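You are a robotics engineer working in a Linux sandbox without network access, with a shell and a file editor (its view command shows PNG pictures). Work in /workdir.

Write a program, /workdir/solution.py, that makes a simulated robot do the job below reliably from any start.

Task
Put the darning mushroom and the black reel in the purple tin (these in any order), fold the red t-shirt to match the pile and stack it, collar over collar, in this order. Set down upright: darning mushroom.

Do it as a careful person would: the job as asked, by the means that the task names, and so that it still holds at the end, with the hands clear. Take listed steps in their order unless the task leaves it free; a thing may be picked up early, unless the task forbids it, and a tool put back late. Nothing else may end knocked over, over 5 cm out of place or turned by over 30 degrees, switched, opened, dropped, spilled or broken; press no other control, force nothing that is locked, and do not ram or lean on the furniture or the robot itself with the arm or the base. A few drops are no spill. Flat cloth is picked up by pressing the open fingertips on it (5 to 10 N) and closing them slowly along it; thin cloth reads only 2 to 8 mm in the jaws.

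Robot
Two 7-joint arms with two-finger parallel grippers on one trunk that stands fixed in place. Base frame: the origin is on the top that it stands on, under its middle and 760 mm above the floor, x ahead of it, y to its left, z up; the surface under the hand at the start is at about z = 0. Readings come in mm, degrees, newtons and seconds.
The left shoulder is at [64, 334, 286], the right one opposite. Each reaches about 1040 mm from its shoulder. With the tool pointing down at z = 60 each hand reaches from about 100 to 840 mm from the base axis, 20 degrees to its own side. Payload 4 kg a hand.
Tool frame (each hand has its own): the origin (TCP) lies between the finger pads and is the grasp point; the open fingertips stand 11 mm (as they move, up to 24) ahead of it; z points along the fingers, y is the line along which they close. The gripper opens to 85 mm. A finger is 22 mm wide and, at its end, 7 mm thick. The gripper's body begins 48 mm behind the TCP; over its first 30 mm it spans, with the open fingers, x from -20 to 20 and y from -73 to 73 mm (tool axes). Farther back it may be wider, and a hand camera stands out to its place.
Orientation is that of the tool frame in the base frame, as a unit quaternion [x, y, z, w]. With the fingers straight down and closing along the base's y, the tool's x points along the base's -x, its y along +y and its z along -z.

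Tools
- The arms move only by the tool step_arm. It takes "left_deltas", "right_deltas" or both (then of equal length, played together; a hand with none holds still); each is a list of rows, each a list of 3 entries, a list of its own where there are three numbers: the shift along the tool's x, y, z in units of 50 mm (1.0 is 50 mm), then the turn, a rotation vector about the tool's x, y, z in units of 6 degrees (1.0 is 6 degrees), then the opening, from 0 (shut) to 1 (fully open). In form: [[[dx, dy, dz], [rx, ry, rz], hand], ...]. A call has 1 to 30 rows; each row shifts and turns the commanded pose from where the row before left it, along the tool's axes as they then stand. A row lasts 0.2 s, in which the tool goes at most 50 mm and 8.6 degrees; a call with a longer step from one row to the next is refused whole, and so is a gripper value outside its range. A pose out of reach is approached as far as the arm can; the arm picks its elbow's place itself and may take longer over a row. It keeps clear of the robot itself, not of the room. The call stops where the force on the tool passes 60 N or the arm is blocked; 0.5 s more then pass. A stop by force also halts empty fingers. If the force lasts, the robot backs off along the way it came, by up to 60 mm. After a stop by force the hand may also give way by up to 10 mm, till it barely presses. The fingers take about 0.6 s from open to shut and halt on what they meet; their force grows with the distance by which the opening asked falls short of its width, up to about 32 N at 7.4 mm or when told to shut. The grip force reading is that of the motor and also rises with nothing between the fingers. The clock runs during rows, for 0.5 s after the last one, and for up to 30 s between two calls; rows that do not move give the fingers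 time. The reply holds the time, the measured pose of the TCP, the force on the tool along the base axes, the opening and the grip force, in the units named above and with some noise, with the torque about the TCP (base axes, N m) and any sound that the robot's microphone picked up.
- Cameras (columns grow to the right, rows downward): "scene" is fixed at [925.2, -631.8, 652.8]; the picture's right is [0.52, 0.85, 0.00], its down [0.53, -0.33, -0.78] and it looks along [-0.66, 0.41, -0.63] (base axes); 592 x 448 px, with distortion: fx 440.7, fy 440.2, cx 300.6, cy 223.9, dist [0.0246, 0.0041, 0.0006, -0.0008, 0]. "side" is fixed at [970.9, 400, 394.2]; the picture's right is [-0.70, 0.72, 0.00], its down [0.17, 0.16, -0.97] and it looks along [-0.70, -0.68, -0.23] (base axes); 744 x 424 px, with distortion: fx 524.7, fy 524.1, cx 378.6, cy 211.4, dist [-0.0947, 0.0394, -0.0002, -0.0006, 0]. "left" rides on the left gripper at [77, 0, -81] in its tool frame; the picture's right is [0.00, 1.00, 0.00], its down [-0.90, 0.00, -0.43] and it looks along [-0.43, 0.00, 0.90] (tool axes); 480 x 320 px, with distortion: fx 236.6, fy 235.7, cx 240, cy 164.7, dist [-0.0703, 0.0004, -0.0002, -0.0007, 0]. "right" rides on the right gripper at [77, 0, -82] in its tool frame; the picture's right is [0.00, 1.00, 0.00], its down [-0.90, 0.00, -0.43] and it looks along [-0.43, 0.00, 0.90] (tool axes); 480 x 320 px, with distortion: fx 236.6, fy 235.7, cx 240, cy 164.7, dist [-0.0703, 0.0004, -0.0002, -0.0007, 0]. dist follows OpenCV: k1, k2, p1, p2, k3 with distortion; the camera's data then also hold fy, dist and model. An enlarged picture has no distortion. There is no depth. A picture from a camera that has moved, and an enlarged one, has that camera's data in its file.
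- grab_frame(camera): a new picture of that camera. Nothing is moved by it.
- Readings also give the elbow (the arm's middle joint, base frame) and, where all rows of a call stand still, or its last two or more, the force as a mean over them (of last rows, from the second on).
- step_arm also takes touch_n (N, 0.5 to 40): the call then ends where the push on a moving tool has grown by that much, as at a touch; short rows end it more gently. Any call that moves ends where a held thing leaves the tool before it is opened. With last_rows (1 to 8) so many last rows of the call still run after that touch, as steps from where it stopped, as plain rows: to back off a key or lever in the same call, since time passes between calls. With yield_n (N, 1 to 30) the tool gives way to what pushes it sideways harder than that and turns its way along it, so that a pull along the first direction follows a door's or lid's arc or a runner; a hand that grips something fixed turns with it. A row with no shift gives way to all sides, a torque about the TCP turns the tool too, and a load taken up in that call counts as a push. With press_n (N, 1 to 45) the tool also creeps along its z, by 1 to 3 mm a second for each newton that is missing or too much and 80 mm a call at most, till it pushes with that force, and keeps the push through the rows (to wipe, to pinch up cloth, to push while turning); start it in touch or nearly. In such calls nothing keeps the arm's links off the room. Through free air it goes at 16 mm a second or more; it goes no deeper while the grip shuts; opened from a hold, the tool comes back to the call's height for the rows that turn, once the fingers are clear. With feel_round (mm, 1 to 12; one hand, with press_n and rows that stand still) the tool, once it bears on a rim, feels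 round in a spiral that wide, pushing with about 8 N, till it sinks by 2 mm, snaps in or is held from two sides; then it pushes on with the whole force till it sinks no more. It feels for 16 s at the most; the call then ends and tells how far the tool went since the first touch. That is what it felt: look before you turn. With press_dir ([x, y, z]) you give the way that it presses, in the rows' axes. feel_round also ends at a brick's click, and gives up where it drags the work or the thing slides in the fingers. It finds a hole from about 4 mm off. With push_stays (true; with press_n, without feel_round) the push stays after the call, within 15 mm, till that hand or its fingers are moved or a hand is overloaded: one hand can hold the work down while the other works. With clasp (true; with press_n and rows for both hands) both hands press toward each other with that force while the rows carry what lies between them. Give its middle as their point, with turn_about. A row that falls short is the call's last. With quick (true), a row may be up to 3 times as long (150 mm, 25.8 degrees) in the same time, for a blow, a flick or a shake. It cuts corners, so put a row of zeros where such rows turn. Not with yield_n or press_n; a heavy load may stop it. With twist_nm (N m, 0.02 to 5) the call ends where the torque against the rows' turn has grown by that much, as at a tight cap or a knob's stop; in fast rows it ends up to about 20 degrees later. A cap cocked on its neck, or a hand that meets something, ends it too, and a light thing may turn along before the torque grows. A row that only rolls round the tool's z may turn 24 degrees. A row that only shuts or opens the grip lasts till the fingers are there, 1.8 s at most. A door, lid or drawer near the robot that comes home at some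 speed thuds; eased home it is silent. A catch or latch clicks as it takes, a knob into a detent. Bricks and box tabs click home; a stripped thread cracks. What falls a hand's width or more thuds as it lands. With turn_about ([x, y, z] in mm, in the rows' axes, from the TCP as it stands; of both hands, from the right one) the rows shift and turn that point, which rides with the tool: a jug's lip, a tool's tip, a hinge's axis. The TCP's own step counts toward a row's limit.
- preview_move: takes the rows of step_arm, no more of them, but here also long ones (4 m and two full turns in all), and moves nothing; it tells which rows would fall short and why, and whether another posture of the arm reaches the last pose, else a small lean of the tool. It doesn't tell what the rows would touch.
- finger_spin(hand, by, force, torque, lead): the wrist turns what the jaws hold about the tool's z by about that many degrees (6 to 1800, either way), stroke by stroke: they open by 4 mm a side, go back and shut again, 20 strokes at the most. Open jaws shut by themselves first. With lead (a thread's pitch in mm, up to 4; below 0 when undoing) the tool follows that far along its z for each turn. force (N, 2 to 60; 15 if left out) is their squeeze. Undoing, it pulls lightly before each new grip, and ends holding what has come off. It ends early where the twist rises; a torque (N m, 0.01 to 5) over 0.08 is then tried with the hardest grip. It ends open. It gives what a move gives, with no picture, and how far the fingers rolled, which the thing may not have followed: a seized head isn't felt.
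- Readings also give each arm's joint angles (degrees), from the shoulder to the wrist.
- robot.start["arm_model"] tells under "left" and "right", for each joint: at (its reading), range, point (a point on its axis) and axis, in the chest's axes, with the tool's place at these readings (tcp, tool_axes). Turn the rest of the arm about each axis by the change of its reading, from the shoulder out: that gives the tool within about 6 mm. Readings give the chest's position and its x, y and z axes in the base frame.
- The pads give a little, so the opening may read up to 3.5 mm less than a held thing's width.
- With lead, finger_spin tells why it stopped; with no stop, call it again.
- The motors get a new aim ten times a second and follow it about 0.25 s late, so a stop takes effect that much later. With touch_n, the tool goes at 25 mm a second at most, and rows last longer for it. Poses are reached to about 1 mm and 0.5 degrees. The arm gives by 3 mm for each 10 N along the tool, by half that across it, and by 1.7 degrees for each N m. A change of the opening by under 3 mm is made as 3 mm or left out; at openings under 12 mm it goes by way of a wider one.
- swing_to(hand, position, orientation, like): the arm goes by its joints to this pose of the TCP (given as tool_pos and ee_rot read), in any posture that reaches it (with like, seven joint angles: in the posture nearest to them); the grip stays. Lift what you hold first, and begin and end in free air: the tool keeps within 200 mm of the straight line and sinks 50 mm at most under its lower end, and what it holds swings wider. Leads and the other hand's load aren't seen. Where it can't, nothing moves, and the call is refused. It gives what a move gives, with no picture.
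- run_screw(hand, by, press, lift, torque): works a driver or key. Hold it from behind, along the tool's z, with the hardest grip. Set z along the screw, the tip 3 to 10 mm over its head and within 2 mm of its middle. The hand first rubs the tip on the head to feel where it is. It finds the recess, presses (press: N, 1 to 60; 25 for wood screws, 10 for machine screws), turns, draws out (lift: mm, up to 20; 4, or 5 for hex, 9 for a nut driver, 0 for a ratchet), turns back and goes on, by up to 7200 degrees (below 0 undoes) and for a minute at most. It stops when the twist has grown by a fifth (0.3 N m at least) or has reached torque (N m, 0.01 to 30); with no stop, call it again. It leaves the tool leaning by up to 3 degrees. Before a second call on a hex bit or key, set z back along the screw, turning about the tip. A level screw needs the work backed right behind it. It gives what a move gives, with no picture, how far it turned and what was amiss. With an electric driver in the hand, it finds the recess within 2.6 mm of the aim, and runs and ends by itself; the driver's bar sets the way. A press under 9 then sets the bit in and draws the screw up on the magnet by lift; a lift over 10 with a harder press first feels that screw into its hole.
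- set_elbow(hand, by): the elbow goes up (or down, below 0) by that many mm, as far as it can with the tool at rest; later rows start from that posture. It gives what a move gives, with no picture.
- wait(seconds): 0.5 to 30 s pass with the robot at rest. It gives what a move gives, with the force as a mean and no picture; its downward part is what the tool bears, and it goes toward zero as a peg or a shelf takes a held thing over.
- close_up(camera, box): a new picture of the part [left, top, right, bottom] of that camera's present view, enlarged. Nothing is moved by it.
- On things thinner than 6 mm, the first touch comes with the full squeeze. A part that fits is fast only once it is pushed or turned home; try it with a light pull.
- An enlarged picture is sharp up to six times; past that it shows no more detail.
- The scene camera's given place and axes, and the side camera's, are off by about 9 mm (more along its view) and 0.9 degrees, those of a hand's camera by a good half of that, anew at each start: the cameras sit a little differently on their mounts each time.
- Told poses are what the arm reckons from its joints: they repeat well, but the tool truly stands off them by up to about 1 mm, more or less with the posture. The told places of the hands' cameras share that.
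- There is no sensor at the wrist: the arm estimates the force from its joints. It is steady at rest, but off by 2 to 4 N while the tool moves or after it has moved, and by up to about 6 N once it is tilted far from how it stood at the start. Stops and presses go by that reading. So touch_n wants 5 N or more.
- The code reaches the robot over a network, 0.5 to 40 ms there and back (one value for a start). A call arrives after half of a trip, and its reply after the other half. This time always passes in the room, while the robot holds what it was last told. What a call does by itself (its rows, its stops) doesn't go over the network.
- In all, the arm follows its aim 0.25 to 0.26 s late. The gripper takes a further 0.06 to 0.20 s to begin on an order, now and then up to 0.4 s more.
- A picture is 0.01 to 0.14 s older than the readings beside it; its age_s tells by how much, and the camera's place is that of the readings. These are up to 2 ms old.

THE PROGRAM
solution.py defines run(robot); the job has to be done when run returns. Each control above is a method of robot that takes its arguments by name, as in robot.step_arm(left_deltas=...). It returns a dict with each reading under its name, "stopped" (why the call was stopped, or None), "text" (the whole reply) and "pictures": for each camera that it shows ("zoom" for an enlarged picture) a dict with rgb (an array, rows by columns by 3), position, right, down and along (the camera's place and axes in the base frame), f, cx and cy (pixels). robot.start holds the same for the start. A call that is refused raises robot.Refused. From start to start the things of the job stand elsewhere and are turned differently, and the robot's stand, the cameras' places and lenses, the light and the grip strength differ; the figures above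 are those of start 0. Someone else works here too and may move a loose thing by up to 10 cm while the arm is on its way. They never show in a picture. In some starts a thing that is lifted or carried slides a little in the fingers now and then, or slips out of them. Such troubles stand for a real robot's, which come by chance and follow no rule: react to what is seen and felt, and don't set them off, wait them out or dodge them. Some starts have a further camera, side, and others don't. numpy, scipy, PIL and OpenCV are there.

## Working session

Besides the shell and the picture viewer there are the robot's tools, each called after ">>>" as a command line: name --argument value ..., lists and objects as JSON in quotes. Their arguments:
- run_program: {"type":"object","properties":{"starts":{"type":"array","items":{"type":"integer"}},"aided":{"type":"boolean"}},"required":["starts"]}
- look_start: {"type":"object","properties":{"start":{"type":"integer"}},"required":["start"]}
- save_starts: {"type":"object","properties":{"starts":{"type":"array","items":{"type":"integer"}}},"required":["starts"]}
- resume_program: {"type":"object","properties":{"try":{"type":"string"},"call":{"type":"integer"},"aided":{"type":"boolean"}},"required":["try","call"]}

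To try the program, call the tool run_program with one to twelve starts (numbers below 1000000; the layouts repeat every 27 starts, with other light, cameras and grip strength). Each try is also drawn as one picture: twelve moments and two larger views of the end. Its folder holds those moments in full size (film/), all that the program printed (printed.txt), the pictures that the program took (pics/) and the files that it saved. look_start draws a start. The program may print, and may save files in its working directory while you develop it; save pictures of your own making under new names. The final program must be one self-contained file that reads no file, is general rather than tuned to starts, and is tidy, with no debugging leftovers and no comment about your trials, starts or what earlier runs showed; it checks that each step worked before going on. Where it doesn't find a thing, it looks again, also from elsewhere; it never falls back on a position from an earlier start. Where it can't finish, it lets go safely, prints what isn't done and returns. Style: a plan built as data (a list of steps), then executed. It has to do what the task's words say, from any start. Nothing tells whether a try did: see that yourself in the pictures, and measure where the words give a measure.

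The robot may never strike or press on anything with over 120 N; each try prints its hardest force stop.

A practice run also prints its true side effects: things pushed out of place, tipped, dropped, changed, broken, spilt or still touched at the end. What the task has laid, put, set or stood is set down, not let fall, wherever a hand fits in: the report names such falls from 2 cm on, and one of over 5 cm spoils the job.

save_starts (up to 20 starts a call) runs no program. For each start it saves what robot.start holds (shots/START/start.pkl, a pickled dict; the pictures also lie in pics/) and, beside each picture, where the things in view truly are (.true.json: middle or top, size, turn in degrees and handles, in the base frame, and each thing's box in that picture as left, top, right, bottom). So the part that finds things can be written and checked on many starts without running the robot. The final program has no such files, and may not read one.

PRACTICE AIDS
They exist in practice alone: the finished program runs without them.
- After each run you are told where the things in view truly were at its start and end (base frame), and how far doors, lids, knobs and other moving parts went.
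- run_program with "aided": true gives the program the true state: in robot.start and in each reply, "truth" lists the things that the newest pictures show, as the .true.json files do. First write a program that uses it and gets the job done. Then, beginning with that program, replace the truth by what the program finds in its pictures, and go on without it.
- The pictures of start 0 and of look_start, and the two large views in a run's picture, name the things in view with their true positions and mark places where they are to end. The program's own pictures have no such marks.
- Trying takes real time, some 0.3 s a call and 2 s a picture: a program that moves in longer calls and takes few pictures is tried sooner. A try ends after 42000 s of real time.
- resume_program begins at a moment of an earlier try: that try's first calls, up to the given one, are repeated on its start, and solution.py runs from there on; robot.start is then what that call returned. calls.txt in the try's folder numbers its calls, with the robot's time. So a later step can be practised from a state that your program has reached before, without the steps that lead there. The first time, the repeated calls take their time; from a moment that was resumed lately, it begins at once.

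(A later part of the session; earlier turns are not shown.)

```bash
cd /workdir; cat src/g_cloth.py
```

```text
# ---------------------------------------------------------------- handling cloth

INSET, THIN, HELD_GAP, PINCH_HOVER, IN_TURN, MOST_PITCH = 24.0, 2.0, 0.5, 70.0, 2.5, 15.0
LEANS = np.arange(-54.0, 55, 6)


def heel(lean):
    """How far the middle of a leaning fingertip lies beside its lower corner."""
    return 10 * np.cos(np.radians(lean)) * np.clip(lean / 11, -1, 1)


@dataclass
class Hold:
    """A pinch at an edge: the inner finger comes down on the spot and the outer one sweeps the edge up to it."""
    spot: np.ndarray
    inward: np.ndarray
    ground: float = 0.0
    thickness: float = THIN
    leeway: float = 35.0
    inset: float = INSET
    least_gap: float = HELD_GAP

    @property
    def gap(self):
        return self.inset + 16

    def variants(self):
        """The hold itself and turned about its spot, each with a cost."""
        return [(2.0 * abs(way), replace(self, inward=toward(heading(self.inward) + way * self.leeway)))
                for way in (0, 1, -1)]

    def aim(self, yaw):
        side, lean = left_of(self.inward), np.radians(LEANS)
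        tilts = LEANS[:, None] * side + np.degrees(np.arcsin(self.thickness / self.gap)) * self.inward
        height = (self.ground - 0.5 + self.thickness / 2 + 10 * np.abs(np.sin(lean))
                  - (FINGERTIP - finger_length(self.gap)) * np.cos(lean))
        place = self.spot - self.gap / 2 * self.inward + heel(LEANS)[:, None] * side
        return Aim(np.c_[place, height], yaw, self.gap, tilts=tilts)

    def heights(self, pose):
        """How high the inner and the outer fingertip stand."""
        axes, half = axes_of(pose), max(pose[GAP], self.thickness) / 2
        way = np.sign(axes[:2, 1] @ self.inward)
        corners = np.array([[(x, side * (half + y), finger_length(2 * half)) for x in (-11, 11) for y in (0, 7)]
                            for side in (way, -way)])
        return tcp_of(pose)[2] + (corners @ axes[2]).min(1)

    def seated(self, pose, heights):
        """The pose pitched and raised so that its fingertips stand at these heights, the inner one at any rate."""
        pose = pose.copy()
        for _ in range(4):
            pitch, misses = pose[TILT] @ self.inward, heights - self.heights(pose)
            wanted = pitch + np.degrees((misses[0] - misses[1]) / (max(pose[GAP], self.thickness) + 7))
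            pose[TILT] += (np.clip(wanted, 0, MOST_PITCH) - pitch) * self.inward
        return moved(pose, up=heights[0] - self.heights(pose)[0])

    def closing(self, pose, share):
        """The pose part way through shutting on the inner finger, with both fingertips kept down."""
        return self.seated(moved(pose, share * (self.gap / 2 - 2) * self.inward, gap=(1 - share) * self.gap),
                           self.heights(pose))


def landing_aim(point, yaw):
    """An aim for letting go, with no finger lower than the point and little lean along the closing line."""
    ahead, sideways = (grid.ravel()[:, None] for grid in np.meshgrid(LEANS, np.arange(-24.0, 25, 8)))
    rise = 10 * np.abs(np.sin(np.radians(ahead))) + 15 * np.abs(np.sin(np.radians(sideways)))
    return Aim(point + rise * [0, 0, 1], yaw, tilts=ahead * toward(yaw) + sideways * toward(yaw + 90),
               extra=(sideways[:, 0] / 12) ** 2)


@dataclass
class Move:
    """Pinch, carry along a course of ({hand: point}, turn), and let go with a stroke that lays the edge flat.

    A hand that changes its lean twists the cloth in it; `steadiness` is the weight given to avoiding that.
    `steer` is told how far from their holds the hands have pinched, and yields courses with the stages to run.
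    """
    holds: dict
    course: list
    stroke: np.ndarray
    outcome: np.ndarray = None
    span: float = 0.0
    cost: float = 0.0
    relay: object = None
    steadiness: float = 0.0
    steer: object = None
    yaws: dict = None
    pinches: list = None
    path: list = None

    def key(self):
        return id(self.course), self.steadiness, tuple(self.yaws.values())

    def relaxed(self, price=0.0):
        """The move with less weight on steady hands."""
        return replace(self, steadiness=self.steadiness / 4, cost=self.cost + price)


def laying_profile(depth, run_up):
    """Places along and above the ground through which cloth of that depth is lowered so that it trails."""
    return ((depth + 75 + run_up, depth + 36), (depth - 25 + 0.9 * run_up, depth - 20),
            (0.6 * depth + 0.2 * run_up, 0.6 * depth), (50, 48), (0, 10))


def laying_course(holds, span, frame, side, depth, run_up, level=0.0):
    """Lifts the cloth till it hangs, and lowers it while moving, so that it trails along the frame's axis."""
    spots, profile = {hand: hold.spot for hand, hold in holds.items()}, laying_profile(depth, run_up)
    across = {hand: side * span / 2 * (1 if hand == "left" else -1) for hand in holds}
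    if len(holds) == 2:
        turn = wrap(heading(side * left_of(frame.axis)) - heading(spots["left"] - spots["right"]))
    else:
        turn = wrap(heading(frame.axis) - heading(*(hold.inward for hold in holds.values())))
    course = [({hand: np.r_[frame.at(along, across[hand]), level + height] for hand in holds}, turn)
              for along, height in profile]
    middle, top = np.mean(list(spots.values()), 0), frame.at(profile[0][0])
    lift = Frame(middle + 0.3 * (top - middle), toward(heading(side * left_of(frame.axis)) - 0.7 * turn))
    height = depth + level + 30 if level else 0.85 * depth
    return [({hand: np.r_[lift.at(side * across[hand]), height] for hand in holds}, 0.3 * turn)] + course


def folding_course(spots, landings):
    """Arcs over which the held edges turn over from these spots to their landing points."""
    course = []
    for angle in np.radians([35, 70, 110, 145, 180]):
        share, points = (1 - np.cos(angle)) / 2, {}
        for hand, spot in spots.items():
            start = np.r_[spot, 4]
            way = landings[hand] - start
            points[hand] = start + share * way + [0, 0, (6 + 0.35 * norm(way)) * np.sin(angle)]
        course.append((points, 0.0))
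    return course


def hovering(hands, poses, up=PINCH_HOVER):
    """The poses with these hands raised."""
    return {hand: moved(pose, up=up * (hand in hands)) for hand, pose in poses.items()}


class ClothHands:
    """Plans and makes moves with cloth in one hand or both."""

    def __init__(self, eyes):
        self.eyes, self.arms, self.planner = eyes, eyes.arms, eyes.planner
        self.thicknesses, self.missed, self.moves_made = [], [], 0

    def grips(self, hand, hold):
        """The best few ways for a hand to take this hold, with its camera on either side.

        Each is its whole cost, the part of it that is due to turning the hold, the hold and the yaw.
        """
        grips, bearing = [], self.planner.bearing(hand, hold.spot)
        for side in (90, -90):
            options = []
            for cost, variant in hold.variants():
                yaw = bearing + wrap(heading(variant.inward) + side - bearing)
                options.append((cost + self.planner.fit({hand: variant.aim(yaw)})[1], cost, variant, yaw))
            grips += sorted(options, key=lambda option: option[0])[:2]
        grips.sort(key=lambda grip: grip[0])
        return [grip for grip in grips if grip[0] < grips[0][0] + 4 * FEASIBLE]

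    def stage(self, move, points, turn, last):
        """Poses for one stage of a course, with the hands turned as far as they can, and the cost."""
        aims, twist = {}, 0.0
        pinches = {hand: poses[hand] for hands, poses in move.pinches for hand in hands}
        for hand, point in points.items():
            bearing, wanted = self.planner.bearing(hand, point), move.yaws[hand] + turn
            yaw = np.clip(wanted, bearing - 130, bearing + 130)
            twist += (yaw - wanted) ** 2 * ((len(points) - 0.97) / 625 + move.steadiness)
            point = point + (not move.span) * np.r_[heel(lean_of(pinches[hand])) * toward(yaw), 0]
            aim = Aim(point, yaw)
            if last:
                before, after = (landing_aim(point + share * np.r_[move.stroke, 0], yaw) for share in (0, 1))
                costs = [self.planner.options(hand, landing)[1] for landing in (before, after)]
                aim = replace(before, extra=before.extra + (costs[1] - costs[0]).clip(0))
            aims[hand] = aim.steadied(pinches[hand], move.steadiness)
        poses, cost = self.planner.fit(aims)
        return poses, cost + twist

    def trace(self, move, bound=np.inf):
        """Poses along a move's course and their worst cost; gives up once that passes the bound."""
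        path, worst = [], 0.0
        for points, turn in reversed(move.course):
            if worst < bound:
                poses, cost = self.stage(move, points, turn, not path)
                path, worst = [poses] + path, max(worst, cost)
        return path, worst

    def pinch_aim(self, move, hand):
        """The aim for a hold, which favours the leans that the hand can still have where it lets go."""
        aim, (points, turn) = move.holds[hand].aim(move.yaws[hand]), move.course[-1]
        landing = landing_aim(points[hand], move.yaws[hand] + turn)
        changes = aim.leans()[:, None] - landing.leans()
        costs = (self.planner.options(hand, landing)[1] + move.steadiness * changes ** 2).min(1)
        return replace(aim, extra=costs - costs.min())

    def pinches(self, move):
        """The cost and the list of (hands, poses) for taking the holds at once or, where it is tight, in turn."""
        holds, aims = move.holds, {hand: self.pinch_aim(move, hand) for hand in move.holds}
        poses, cost = self.planner.fit(aims)
        options = [(cost, [(list(holds), poses)])]
        for one, two in itertools.permutations(holds, 2) if cost > IN_TURN + 1 else ():
            waiting = Aim(np.r_[holds[two].spot, holds[two].ground + PINCH_HOVER + 20], move.yaws[two], holds[two].gap)
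            first, first_cost = self.planner.fit({one: aims[one], two: waiting})
            place = first[one][:2] + holds[one].gap / 2 * holds[one].inward
            holding = Aim(np.r_[place, holds[one].ground + 26], move.yaws[one])
            second, cost = self.planner.fit({two: aims[two], one: holding.steadied(first[one], move.steadiness / 4)})
            options.append((IN_TURN + first_cost + cost, [([one], first), ([two], second)]))
        return min(options, key=lambda option: option[0])

    def plan(self, move, bound, barred):
        """The move with the cheapest hand poses filled in, or None if it costs more than the bound."""
        best = None
        base = move.cost + 8 * sum(norm(hold.spot - spot) < 30 for hold in move.holds.values() for spot in self.missed)
        for grips in itertools.product(*(self.grips(hand, hold) for hand, hold in move.holds.items())):
            alone, turning, holds, yaws = (dict(zip(move.holds, values)) for values in zip(*grips))
            option = replace(move, holds=holds, yaws=yaws)
            if base + sum(alone.values()) < bound and option.key() not in barred:
                cost, option.pinches = self.pinches(option)
                cost += base + sum(turning.values())
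                option.path, worst = self.trace(option, bound - cost)
                if cost + worst < bound:
                    bound = option.cost = cost + worst
                    best = option
        return best

    def choose(self, moves, limit=3 * FEASIBLE, barred=()):
        """The cheapest of these moves, or None if all of them cost more than the limit."""
        best = None
        for move in sorted(moves, key=lambda move: move.cost):
            bound = best.cost if best else limit
            if move.cost < bound:
                best = self.plan(move, bound, barred) or best
        return best

    def get_ready(self, move):
        """Brings the hands over the holds; tells whether the arms can make the whole move from there."""
        way = [poses for hands, pinch in move.pinches for poses in (hovering(hands, pinch), pinch)] + move.path
        try:
            self.arms.travel(way[0], way[1:])
        except Shortfall:
            return False
        return self.arms.can_follow(way[1:2] + self.planner.ease({**self.arms.pose, **way[1]}, way[2:]))

    def make(self, moves, cloth, limit):
        """Makes the cheapest of these moves that the arms can follow, and gives it; None if there is none."""
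        moves, barred = list(moves), []
        moves += [move.relaxed(FEASIBLE) for move in moves if move.steadiness]
        while len(barred) < 6:
            move = self.choose(moves, limit, barred)
            if move is None:
                break
            if self.get_ready(move):
                self.perform(move, cloth)
                return move
            barred.append(move.key())
        return None

    def find_edge(self, hands, edge, z, reach):
        """How far an edge lies from these points, by a close look from the hands; None if it is not within reach."""
        sheet = Sheet(edge.mean(0), np.ptp(edge, axis=0).max() / 2 + reach + 40, 1.0)
        pictures = [self.eyes.view(hand).from_above(sheet, z) for hand in hands]
        red = opened(np.all([is_red(rgb) | ~seen for rgb, seen in pictures], 0), 1)
        unseen = np.all([~seen for _, seen in pictures], 0)
        nearest = ndimage.distance_transform_edt(unseen, return_distances=False, return_indices=True)
        distance = sheet.distance(red[tuple(nearest)])
        shifts = np.array(list(itertools.product(np.arange(-reach, reach + 1), repeat=2)))
        misfit = np.abs(sheet.read(distance, edge + shifts[:, None])).clip(0, 10).mean(1)
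        return shifts[(misfit + 1.9 * norm(shifts) / reach).argmin()] if misfit.min() < 8.5 else None

    def correction(self, hand, hold, cloth):
        """How far a hold lies from where it was seen before."""
        distances = norm(cloth.outline - (hold.spot - hold.inset * hold.inward))
        shift = self.find_edge([hand], cloth.outline[distances < max(38, distances.min() + 10)], hold.ground + 6, 24.0)
        if shift is None:
            self.missed.append(hold.spot)
            raise Trouble("the cloth is not where it was seen")
        return shift

    def check_holds(self, hands):
        if any(self.arms.gap(hand) < HELD_GAP for hand in hands):
            raise Trouble("the cloth is not in the fingers")

    def press_on(self, holds, poses, force):
        """Touches down with the inner fingers and then with the outer ones; gives poses in which both press."""
        arms, steep, inner = self.arms, {}, {}
        arms.come_down({hand: hold.seated(poses[hand], np.full(2, hold.ground - 2)) for hand, hold in holds.items()})
        for hand, hold in holds.items():
            inner[hand] = hold.heights(arms.now(hand))[0]
            outer = max(hold.ground, inner[hand] - hold.thickness - 5)
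            steep[hand] = hold.seated(poses[hand], np.array([inner[hand] + 3, outer]))
        arms.move(hovering(steep, steep, 2), hovering(steep, steep, -3.5), rows=2)
        return {hand: hold.seated(poses[hand], np.r_[inner[hand], hold.heights(arms.now(hand))[1]] - GIVE * force)
                for hand, hold in holds.items()}

    def pinch(self, holds, poses, cloth):
        """Presses the open fingertips on the cloth and closes them along it; a hand with too little tries again."""
        arms = self.arms
        poses = {hand: moved(poses[hand], self.correction(hand, hold, cloth)) for hand, hold in holds.items()}
        arms.move(hovering(poses, poses, 55), hovering(poses, poses, 32))
        for force, enough in ((10, 1.0), (14, 1.0), (18, 0.5)):
            pressed = self.press_on({hand: holds[hand] for hand in poses}, poses, force)
            shares = np.linspace(0, 1, 1 + int(max(hold.gap for hold in holds.values()) / 5))
            arms.move(*({hand: holds[hand].closing(pose, share) for hand, pose in pressed.items()} for share in shares))
            poses = {hand: moved(pose, 5 * holds[hand].inward) for hand, pose in poses.items()
                     if arms.gap(hand) < max(HELD_GAP, enough * holds[hand].least_gap)}
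            if not poses:
                return
            arms.shift(poses, gap=18)
            arms.move(hovering(poses, poses, 14), rows=2)
        self.missed += [holds[hand].spot for hand in poses]
        raise Trouble("the cloth does not come into the fingers")

    def stretch(self, span):
        """Raises the two holds and draws them apart to this span, or till the cloth is taut; gives the span."""
        arms = self.arms
        height = max(pose[2] for pose in arms.pose.values()) + 80
        arms.carry([self.planner.fit({hand: Aim(np.r_[pose[:2], height], pose[YAW], liked=pose[TILT])
                                      for hand, pose in arms.pose.items()})[0]])
        line = arms.pose["left"][:2] - arms.pose["right"][:2]
        if span < norm(line) + 6:
            return norm(line)
        widening = unit(line) * (span - norm(line)) / 2
        slack = arms.move(self.planner.fit({
            hand: Aim(pose[:3] + np.r_[widening * way, 0], pose[YAW], liked=pose[TILT])
            for (hand, pose), way in zip(arms.pose.items(), (1, -1))})[0], step=5, touch_n=5)
        self.check_holds(HANDS)
        return norm(arms.pose["left"][:2] - arms.pose["right"][:2]) - (0 if slack else 10)

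    def narrowed(self, move, span):
        """The path for a held line of another length, with the change shared as suits the arms best."""
        options = []
        for share in (0.5, 0.0, 1.0):
            course = []
            for points, turn in move.course:
                change = unit(points["right"] - points["left"]) * (move.span - span)
                course.append(({"left": points["left"] + share * change,
                                "right": points["right"] - (1 - share) * change}, turn))
            path, cost = self.trace(replace(move, course=course))
            options.append((cost + abs(share - 0.5) * abs(move.span - span) / 20, path))
        return min(options, key=lambda option: option[0])[1]

    def perform(self, move, cloth):
        arms, places = self.arms, {}
        for hands, poses in move.pinches:
            if places:
                holding = {hand: np.r_[place, poses[hand][2:]] for hand, place in places.items()}
                arms.carry([hovering(hands, {**poses, **holding})])
            self.pinch({hand: move.holds[hand] for hand in hands}, poses, cloth)
            places.update({hand: arms.pose[hand][:2] for hand in hands})
        self.thicknesses, self.missed = [arms.gap(hand) for hand in move.holds], []
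        self.moves_made += 1
        if move.steer:
            for course, stages in move.steer(np.array([places[hand] - move.holds[hand].spot for hand in HANDS])):
                arms.carry(self.trace(replace(move, course=course))[0][stages])
        else:
            arms.carry(self.narrowed(move, self.stretch(move.span)) if move.span else move.path)
        self.check_holds(move.holds)
        self.let_go(move.holds, move.stroke)

    def let_go(self, hands, stroke):
        """Opens the jaws, tips the standing edge over with one finger and presses it down."""
        steps = ((0, 0, 18), (0, 0, 30), (0, 1, 30), (0.1, 4, 30), (0.4, 6, 30), (0.72, 2, 30), (0.95, -5, 30),
                 (1, -9, 30), (1, -9, 30), (1, 20, 30), (1, 66, 30))
        with suppress(Shortfall):
            self.arms.move(*({hand: moved(self.arms.pose[hand], share * stroke, up, gap) for hand in hands}
                             for share, up, gap in steps))
```

```bash
cd /workdir; cat src/h_spread.py
```

```text
# ---------------------------------------------------------------- spreading the shirt

FURTHER_MOVE, PLEATS, STROKE, RUN_UP = 5.0, 20.0, 34.0, 100.0
MOST_RELAYS, LAST_FRESH_START, MOST_MOVES = 9, 33, 42
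RELAY_PAIRS = [(a, b) for a, b in itertools.permutations(CORNERS, 2) if a[0] == b[0] or a[1] == b[1]]

# The ground that the laid cloth covers, behind and beside the held line.
LINE_SHAPE = mirrored([(-30, 0), (120, 55), (250, 70), (390, 70), (505, 30)])
LONG_SHAPE = mirrored([(-15, 0), (-15, 120), (0, 255), (110, 240), (220, 200), (330, 155), (330, 0)])
DEEP_SHAPE = mirrored([(-20, 60), (-10, 170), (120, 200), (250, 235), (350, 220), (430, 170), (430, 0)])
FLAT_SHAPE = np.r_[PATTERN, mirrored([(0, 50), (0, 105), (85, 158), (170, 158)])]


def corner_grip(corner, pair):
    """The way from a corner of a held pair to its pinch, and the pinch's inward direction, in the shirt's frame."""
    name, side = corner
    if name == "cuff":
        return INSET * CORNER_INWARD[corner], CORNER_INWARD[corner]
    if pair[0][0] == pair[1][0]:
        return np.array([INSET, -18.0 * side]), np.array([1.0, 0.0])
    return np.array([18.0, -INSET * side]), np.array([0.0, -side])


def spots_of(pair, face):
    """Where two corners are pinched, in the frame of a shirt that lies face down (1) or face up (-1)."""
    return [(CORNERS[corner] + corner_grip(corner, pair)[0]) * [1, face] for corner in pair]


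class Relay:
    """Laying the shirt flat by two of its corners, with a given face down."""

    def __init__(self, pair, face):
        self.pair, self.face = pair, face
        self.kind = pair[0][0] if pair[0][0] == pair[1][0] else "side"
        self.finishes = face == 1 and self.kind == "hem"
        left, right = spots_of(pair, face)
        middle, trailing = (left + right) / 2, left_of(unit(right - left))
        self.side = np.sign(trailing @ (SHIRT_MIDDLE - middle))
        self.held = Frame(middle, self.side * trailing)
        self.span, self.shape = norm(left - right), self.held.local(FLAT_SHAPE)

    def leaves_smooth(self, smooth):
        """Hanging from the cuffs shakes pleats out, hanging from the hem keeps them, and from a side makes them."""
        return self.kind == "cuff" or self.kind == "hem" and smooth

    def result(self, frames):
        """The shirt's frames after it has been laid from these frames of the held line."""
        origin, ahead = (frames.at(*self.held.local(np.array(point))) for point in ((0.0, 0.0), (1.0, 0.0)))
        return Frame(origin, ahead - origin)


class Placer:
    """Finds where on the desk the shirt can be laid so that the next moves are in reach."""

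    def __init__(self, desk, hands):
        self.desk, self.hands, self.planner = desk, hands, hands.planner
        self.relays = [Relay(pair, face) for pair in RELAY_PAIRS for face in (1, -1)]
        axes = toward(np.arange(0.0, 360, 10))
        self.frames = Frame(np.repeat(desk.places, len(axes), 0), np.tile(axes, (len(desk.places), 1)))
        self.samples = []
        self.sample_folds()
        self.least_cost = min(cost + self.side_cost(frame) for cost, frame in self.samples)
        self.rankings = self.rank_relays()

    @staticmethod
    def spaced(frames, cost, count, distance, angle):
        """The cheapest frames, with their costs, that differ by that distance or that angle."""
        cost, chosen = cost.copy(), []
        while len(chosen) < count and cost.min() < np.inf:
            best = Frame(frames.origin[cost.argmin()], frames.axis[cost.argmin()])
            chosen.append((cost.min(), best))
            cost[(norm(frames.origin - best.origin) < distance) & (frames.axis @ best.axis > toward(angle)[0])] = np.inf
        return chosen

    def layings(self, hands, span, side, shape, overhang, run_up=0.0):
        """The better frames for the held line, with cloth of this shape trailing along their axes, and their costs."""
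        frames, depth = self.frames, shape[:, 0].max()

        def reach(along, z):
            if len(hands) == 1:
                return self.planner.reach(hands[0], frames.at(along), z)
            return self.planner.reach_of_both(frames.at(along, side * span / 2), frames.at(along, -side * span / 2), z)

        top = laying_profile(depth, run_up)[0]
        cost = np.maximum(reach(0, 0), reach(*top))
        keep = np.argsort(cost + self.desk.crowding(frames.at(depth * 0.9), 40))[:len(cost) // 5]
        frames, cost = Frame(frames.origin[keep], frames.axis[keep]), cost[keep]
        cost += np.max([self.desk.crowding(frames.at(u, v), overhang) for u, v in shape], 0)
        trailing = shape[shape[:, 0] > depth / 2, 1]
        swept = itertools.product(np.linspace(depth + 30, top[0], 4), np.linspace(trailing.min(), trailing.max(), 7))
        return frames, cost + np.max([self.desk.crowding(frames.at(u, v), 250) for u, v in swept], 0)

    def rank(self, hands, span, side, shape, afterwards, overhang):
        frames, cost = self.layings(hands, span, side, shape, overhang)
        return self.spaced(frames, cost + afterwards(frames), 3, 70, 18)

    def side_cost(self, frames):
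        """A cost for folding in the sides of a shirt that lies in these frames."""
        return np.max([self.planner.reach_of_either(frames.at(u, side * v))
                       + self.desk.crowding(frames.at(u, side * v), -5)
                       for side in (1, -1) for u, v in ((-20, 80), (10, 150), (325, 225), (440, 70))], 0)

    def ending(self, frame):
        """The cost of folding a shirt in this frame in half and of stacking it, and how far to pull it for that."""
        before, after = ([(along, SHOULDER_HOLD), (along, -SHOULDER_HOLD)] for along in (NECK[0] - 6, -PAST_HEM))
        best = 5 * FEASIBLE, 0.0
        for pull, price in PULLS:
            swept = corners_of(Frame(frame.at(NECK[0] - 60 + pull / 2), frame.axis), pull, 190)
            price += self.desk.crowding(swept, 250).max()
            halving = self.hands.choose([halving_move(frame, before, 0, pull).relaxed(price)], best[0])
            stack = stack_move(Frame(frame.at(pull), frame.axis), after, -PAST_HEM - 6, HALF_CREASE, self.desk)
            stacking = halving and self.hands.choose([stack.relaxed(price)], best[0])
            if stacking:
                best = max(halving.cost, stacking.cost), pull
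        return best

    def sample_folds(self):
        """Rates the last moves in frames all over the desk, and then more densely among the better ones."""
        frames = self.frames
        ends = [self.planner.reach_of_both(frames.at(u, SHOULDER_HOLD), frames.at(u, -SHOULDER_HOLD))
                for u in (120, 400)]
        turn = np.abs(wrap(heading(frames.axis) - heading(self.desk.pile.axis)))
        cost = self.side_cost(frames) + np.max(ends, 0) + over(turn - 60, 15)
        for count, distance, angle in ((60, 45, 15), (30, 30, 8), (20, 20, 8)):
            chosen = self.spaced(frames, cost, count, distance, angle)
            self.samples += [(self.ending(frame)[0], frame) for _, frame in chosen]
            cost = self.folding_cost(frames)

    def folding_cost(self, frames):
        """A cost for folding and stacking a shirt that lies face down in these frames, from the samples around."""
        weights = np.array([np.exp(-(norm(frames.origin - frame.origin) / 30) ** 2
                                   - (norm(frames.axis - frame.axis) / 0.2) ** 2) for _, frame in self.samples])
        costs = np.array([cost for cost, _ in self.samples])
        return self.side_cost(frames) + (costs @ weights + 0.03 * 5 * FEASIBLE) / (weights.sum(0) + 0.03)

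    def rank_relays(self):
        """The best frames for each relay of a smooth or a pleated shirt, rated with all the moves that must follow."""
        layings, picks, costs = {}, {}, {}
        for relay in self.relays:
            layings[relay] = frames, cost = self.layings(HANDS, relay.span, relay.side, relay.shape, -10, RUN_UP)
            result = relay.result(frames)
            picks[relay] = {pair: self.planner.reach_of_both(*(result.at(*spot) for spot in spots_of(pair, relay.face)))
                            for pair in RELAY_PAIRS}
            folding = self.folding_cost(result) if relay.finishes else np.inf
            costs[relay, True] = cost + folding + over(folding - self.least_cost - FEASIBLE, 2.5)
            costs[relay, False] = costs[relay, True] + PLEATS
        for _ in range(4):
            least = {key: cost.min() for key, cost in costs.items()}
            for relay, smooth in costs:
                onward = np.min([picks[relay][other.pair] + least[other, relay.leaves_smooth(smooth)]
                                 for other in self.relays], 0)
                costs[relay, smooth] = np.minimum(costs[relay, smooth], layings[relay][1] + FURTHER_MOVE + onward)
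        least = {smooth: min(costs[relay, smooth].min() for relay in self.relays) for smooth in (True, False)}
        return {(relay, smooth): self.spaced(layings[relay][0], cost - least[smooth], 4, 70, 18)
                for (relay, smooth), cost in costs.items()}

    def line_frames(self, hand):
        def afterwards(frames):
            ends = frames.at(0), frames.at(460)
            return np.minimum(self.planner.reach_of_both(*ends), self.planner.reach_of_both(*ends[::-1]))
        if hand not in self.rankings:
            self.rankings[hand] = self.rank([hand], 0, 1, LINE_SHAPE, afterwards, -45)
        return self.rankings[hand]

    def sheet_frames(self, span, side, shape):
        def afterwards(frames):
            far = shape[:, 0].max() - 30
            return 0.4 * self.planner.reach_of_both(frames.at(far, side * 150), frames.at(far, -side * 150))
        if (span, side) not in self.rankings:
            self.rankings[span, side] = self.rank(HANDS, span, side, shape, afterwards, -30)
        return self.rankings[span, side]


class Spreader:
    """Turns the heap into a flat shirt, face down, one looked-at move after the other."""

    def __init__(self, shirt):
        self.shirt, self.desk, self.hands = shirt, shirt.desk, shirt.hands
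        self.placer = Placer(shirt.desk, shirt.hands)
        self.last, self.blind_lays, self.doubts, self.tried = None, 0, 0, []

    def laying(self, holds, span, side, shape, ranking, extra, relay=None):
        for cost, frame in ranking:
            course = laying_course(holds, span, frame, side, shape[:, 0].max(), RUN_UP if relay else 0)
            lift, top = (np.array(list(points.values()))[[0, -1], :2] for points, _ in course[:2])
            sweep = self.desk.crowding(np.linspace(np.linspace(*lift, 5), np.linspace(*top, 5), 5)[:-1], 250).max()
            yield Move(holds, course, -STROKE * frame.axis, np.array([frame.at(u, v) for u, v in shape]), span,
                       0.7 * cost + extra + min(0.7 * sweep, 2 * FEASIBLE), relay)

    def hold_at(self, tip):
        spot = tip.point + INSET * tip.inward
        return Hold(spot, tip.inward, self.desk.level(spot))

    def usable(self, *tips):
        """Whether one hand can pinch this tip, or the left and the right hand these two."""
        return all(self.desk.overhang(tip.point) < 5 for tip in tips) and (
            len(tips) == 1 or self.hands.planner.reach_of_both(*(tip.point for tip in tips)) < 14)

    def drags(self, cloth):
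        """Hanging the shirt from one tip and drawing it out into a line."""
        tips = [tip for tip in cloth.tips() if self.usable(tip)][:4]
        if len(tips) < 2:
            others = (cloth.tip_at(point) for point in cloth.outline[::len(cloth.outline) // 6])
            tips += filter(self.usable, others)
        for tip, hand in itertools.product(tips, HANDS):
            yield from self.laying({hand: self.hold_at(tip)}, 0, 1, LINE_SHAPE, self.placer.line_frames(hand),
                                   40 * (tip.share - 0.2) + 0.5)

    def stretches(self, tips, extra):
        """Stretching the shirt between two tips, whichever corners they may be."""
        span, shape = (470, LONG_SHAPE) if norm(tips[0].point - tips[1].point) > 345 else (290, DEEP_SHAPE)
        for order, side in itertools.product(itertools.permutations(tips), (1, -1)):
            if self.usable(*order):
                holds = {hand: self.hold_at(tip) for hand, tip in zip(HANDS, order)}
                yield from self.laying(holds, span, side, shape, self.placer.sheet_frames(span, side, shape), extra)

    def untanglings(self, cloth):
        """The two ends of a line; after a stretch, the tip that hung lowest and one of those that were held."""
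        tips = cloth.tips()
        if self.last is None or len(tips) < 2 or self.blind_lays >= 3:
            return
        held = [pose[:2] for pose in self.last.path[-1].values()]
        near = [min(tips, key=lambda tip: norm(tip.point - spot) + 150 * tip.share) for spot in held]
        if len(held) == 1:
            far = max(tips, key=lambda tip: norm(tip.point - held[0]) - 200 * tip.share)
        else:
            line = Frame(held[0], unit(held[1] - held[0]))
            far = max(tips, key=lambda tip: abs(line.local(tip.point)[1]) - 500 * tip.share)
        for tip, thickness in zip(near, self.hands.thicknesses):
            if norm(tip.point - far.point) > (300 if len(held) == 1 else 170):
                yield from self.stretches((tip, far), 15 * tip.share + 0.8 * thickness - 7)

    def relayings(self, cloth, lie, frame, face):
        """Laying the shirt flat by two neighbouring corners that are in sight."""
        corners = cloth.corners(lie, frame)
        smooth = lie.level if lie.folded else cloth.roughness(frame) < self.tolerance()
        for relay in self.placer.relays:
            pair = [(name, side * face) for name, side in relay.pair]
            if all(corner in corners for corner in pair) and self.usable(*(corners[corner] for corner in pair)):
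                repeats = len(list(itertools.takewhile(relay.kind.__eq__, reversed(self.tried))))
                holds, doubt = {}, (3.0 if smooth and relay.finishes else 8.0) * repeats
                for hand, corner in zip(HANDS, pair):
                    tip, (offset, inward) = corners[corner], map(frame.turned, corner_grip(corner, pair))
                    holds[hand] = self.hold_at(tip)
                    if corner[0] == "hem" and cloth.distance(tip.point + offset) < -9:
                        holds[hand] = replace(holds[hand], spot=tip.point + offset, inward=inward)
                    doubt += over(norm(tip.point - frame.at(*CORNERS[corner])) - 15, 20)
                yield from self.laying(holds, relay.span + 12, relay.side, relay.shape,
                                       self.placer.rankings[relay, smooth], doubt, relay)

    def tolerance(self):
        return 0.9 + 0.1 * min(self.doubts, 5)

    def can_be_folded(self, cloth, frame):
        """Whether the shirt lies smooth and in reach; each refusal makes the next verdict milder."""
        cost = self.placer.side_cost(frame) + self.placer.ending(frame)[0]
        good = max(cloth.roughness(frame), cost / (self.placer.least_cost + 1.4 * FEASIBLE)) < self.tolerance()
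        self.doubts += not good
        return good

    def spread(self):
        """Gives the frame of the flat shirt."""
        self.last = None
        while self.hands.moves_made < MOST_MOVES:
            cloth, move = self.shirt.look(), None
            lie, frame = cloth.recognise()
            if lie:
                face = self.last.relay.face if lie.folded and self.last and self.last.relay else 1
                if cloth.distance(frame.at(NAPE[0] - 30)) < 0 and self.shirt.shows_front(frame):
                    face = -1
                if face == 1 and not lie.folded and self.can_be_folded(cloth, frame):
                    self.tried = []
                    return frame
            untanglings, self.last = list(self.untanglings(cloth)), None
            if lie and len(self.tried) < MOST_RELAYS:
                move = self.shirt.handle(self.relayings(cloth, lie, frame, face), cloth, 6 * FEASIBLE)
                self.tried += [move.relay.kind] if move else []
            if move is None:
                move = self.shirt.handle(untanglings, cloth, 3 * FEASIBLE)
                self.blind_lays += 1
            if move is None:
                move, self.blind_lays, self.tried = self.shirt.handle(self.drags(cloth), cloth, 8 * FEASIBLE), 0, []
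            if move is None:
                raise Trouble("the shirt lies out of reach")
            self.last = move
        raise Trouble("the shirt does not come to lie flat")
```

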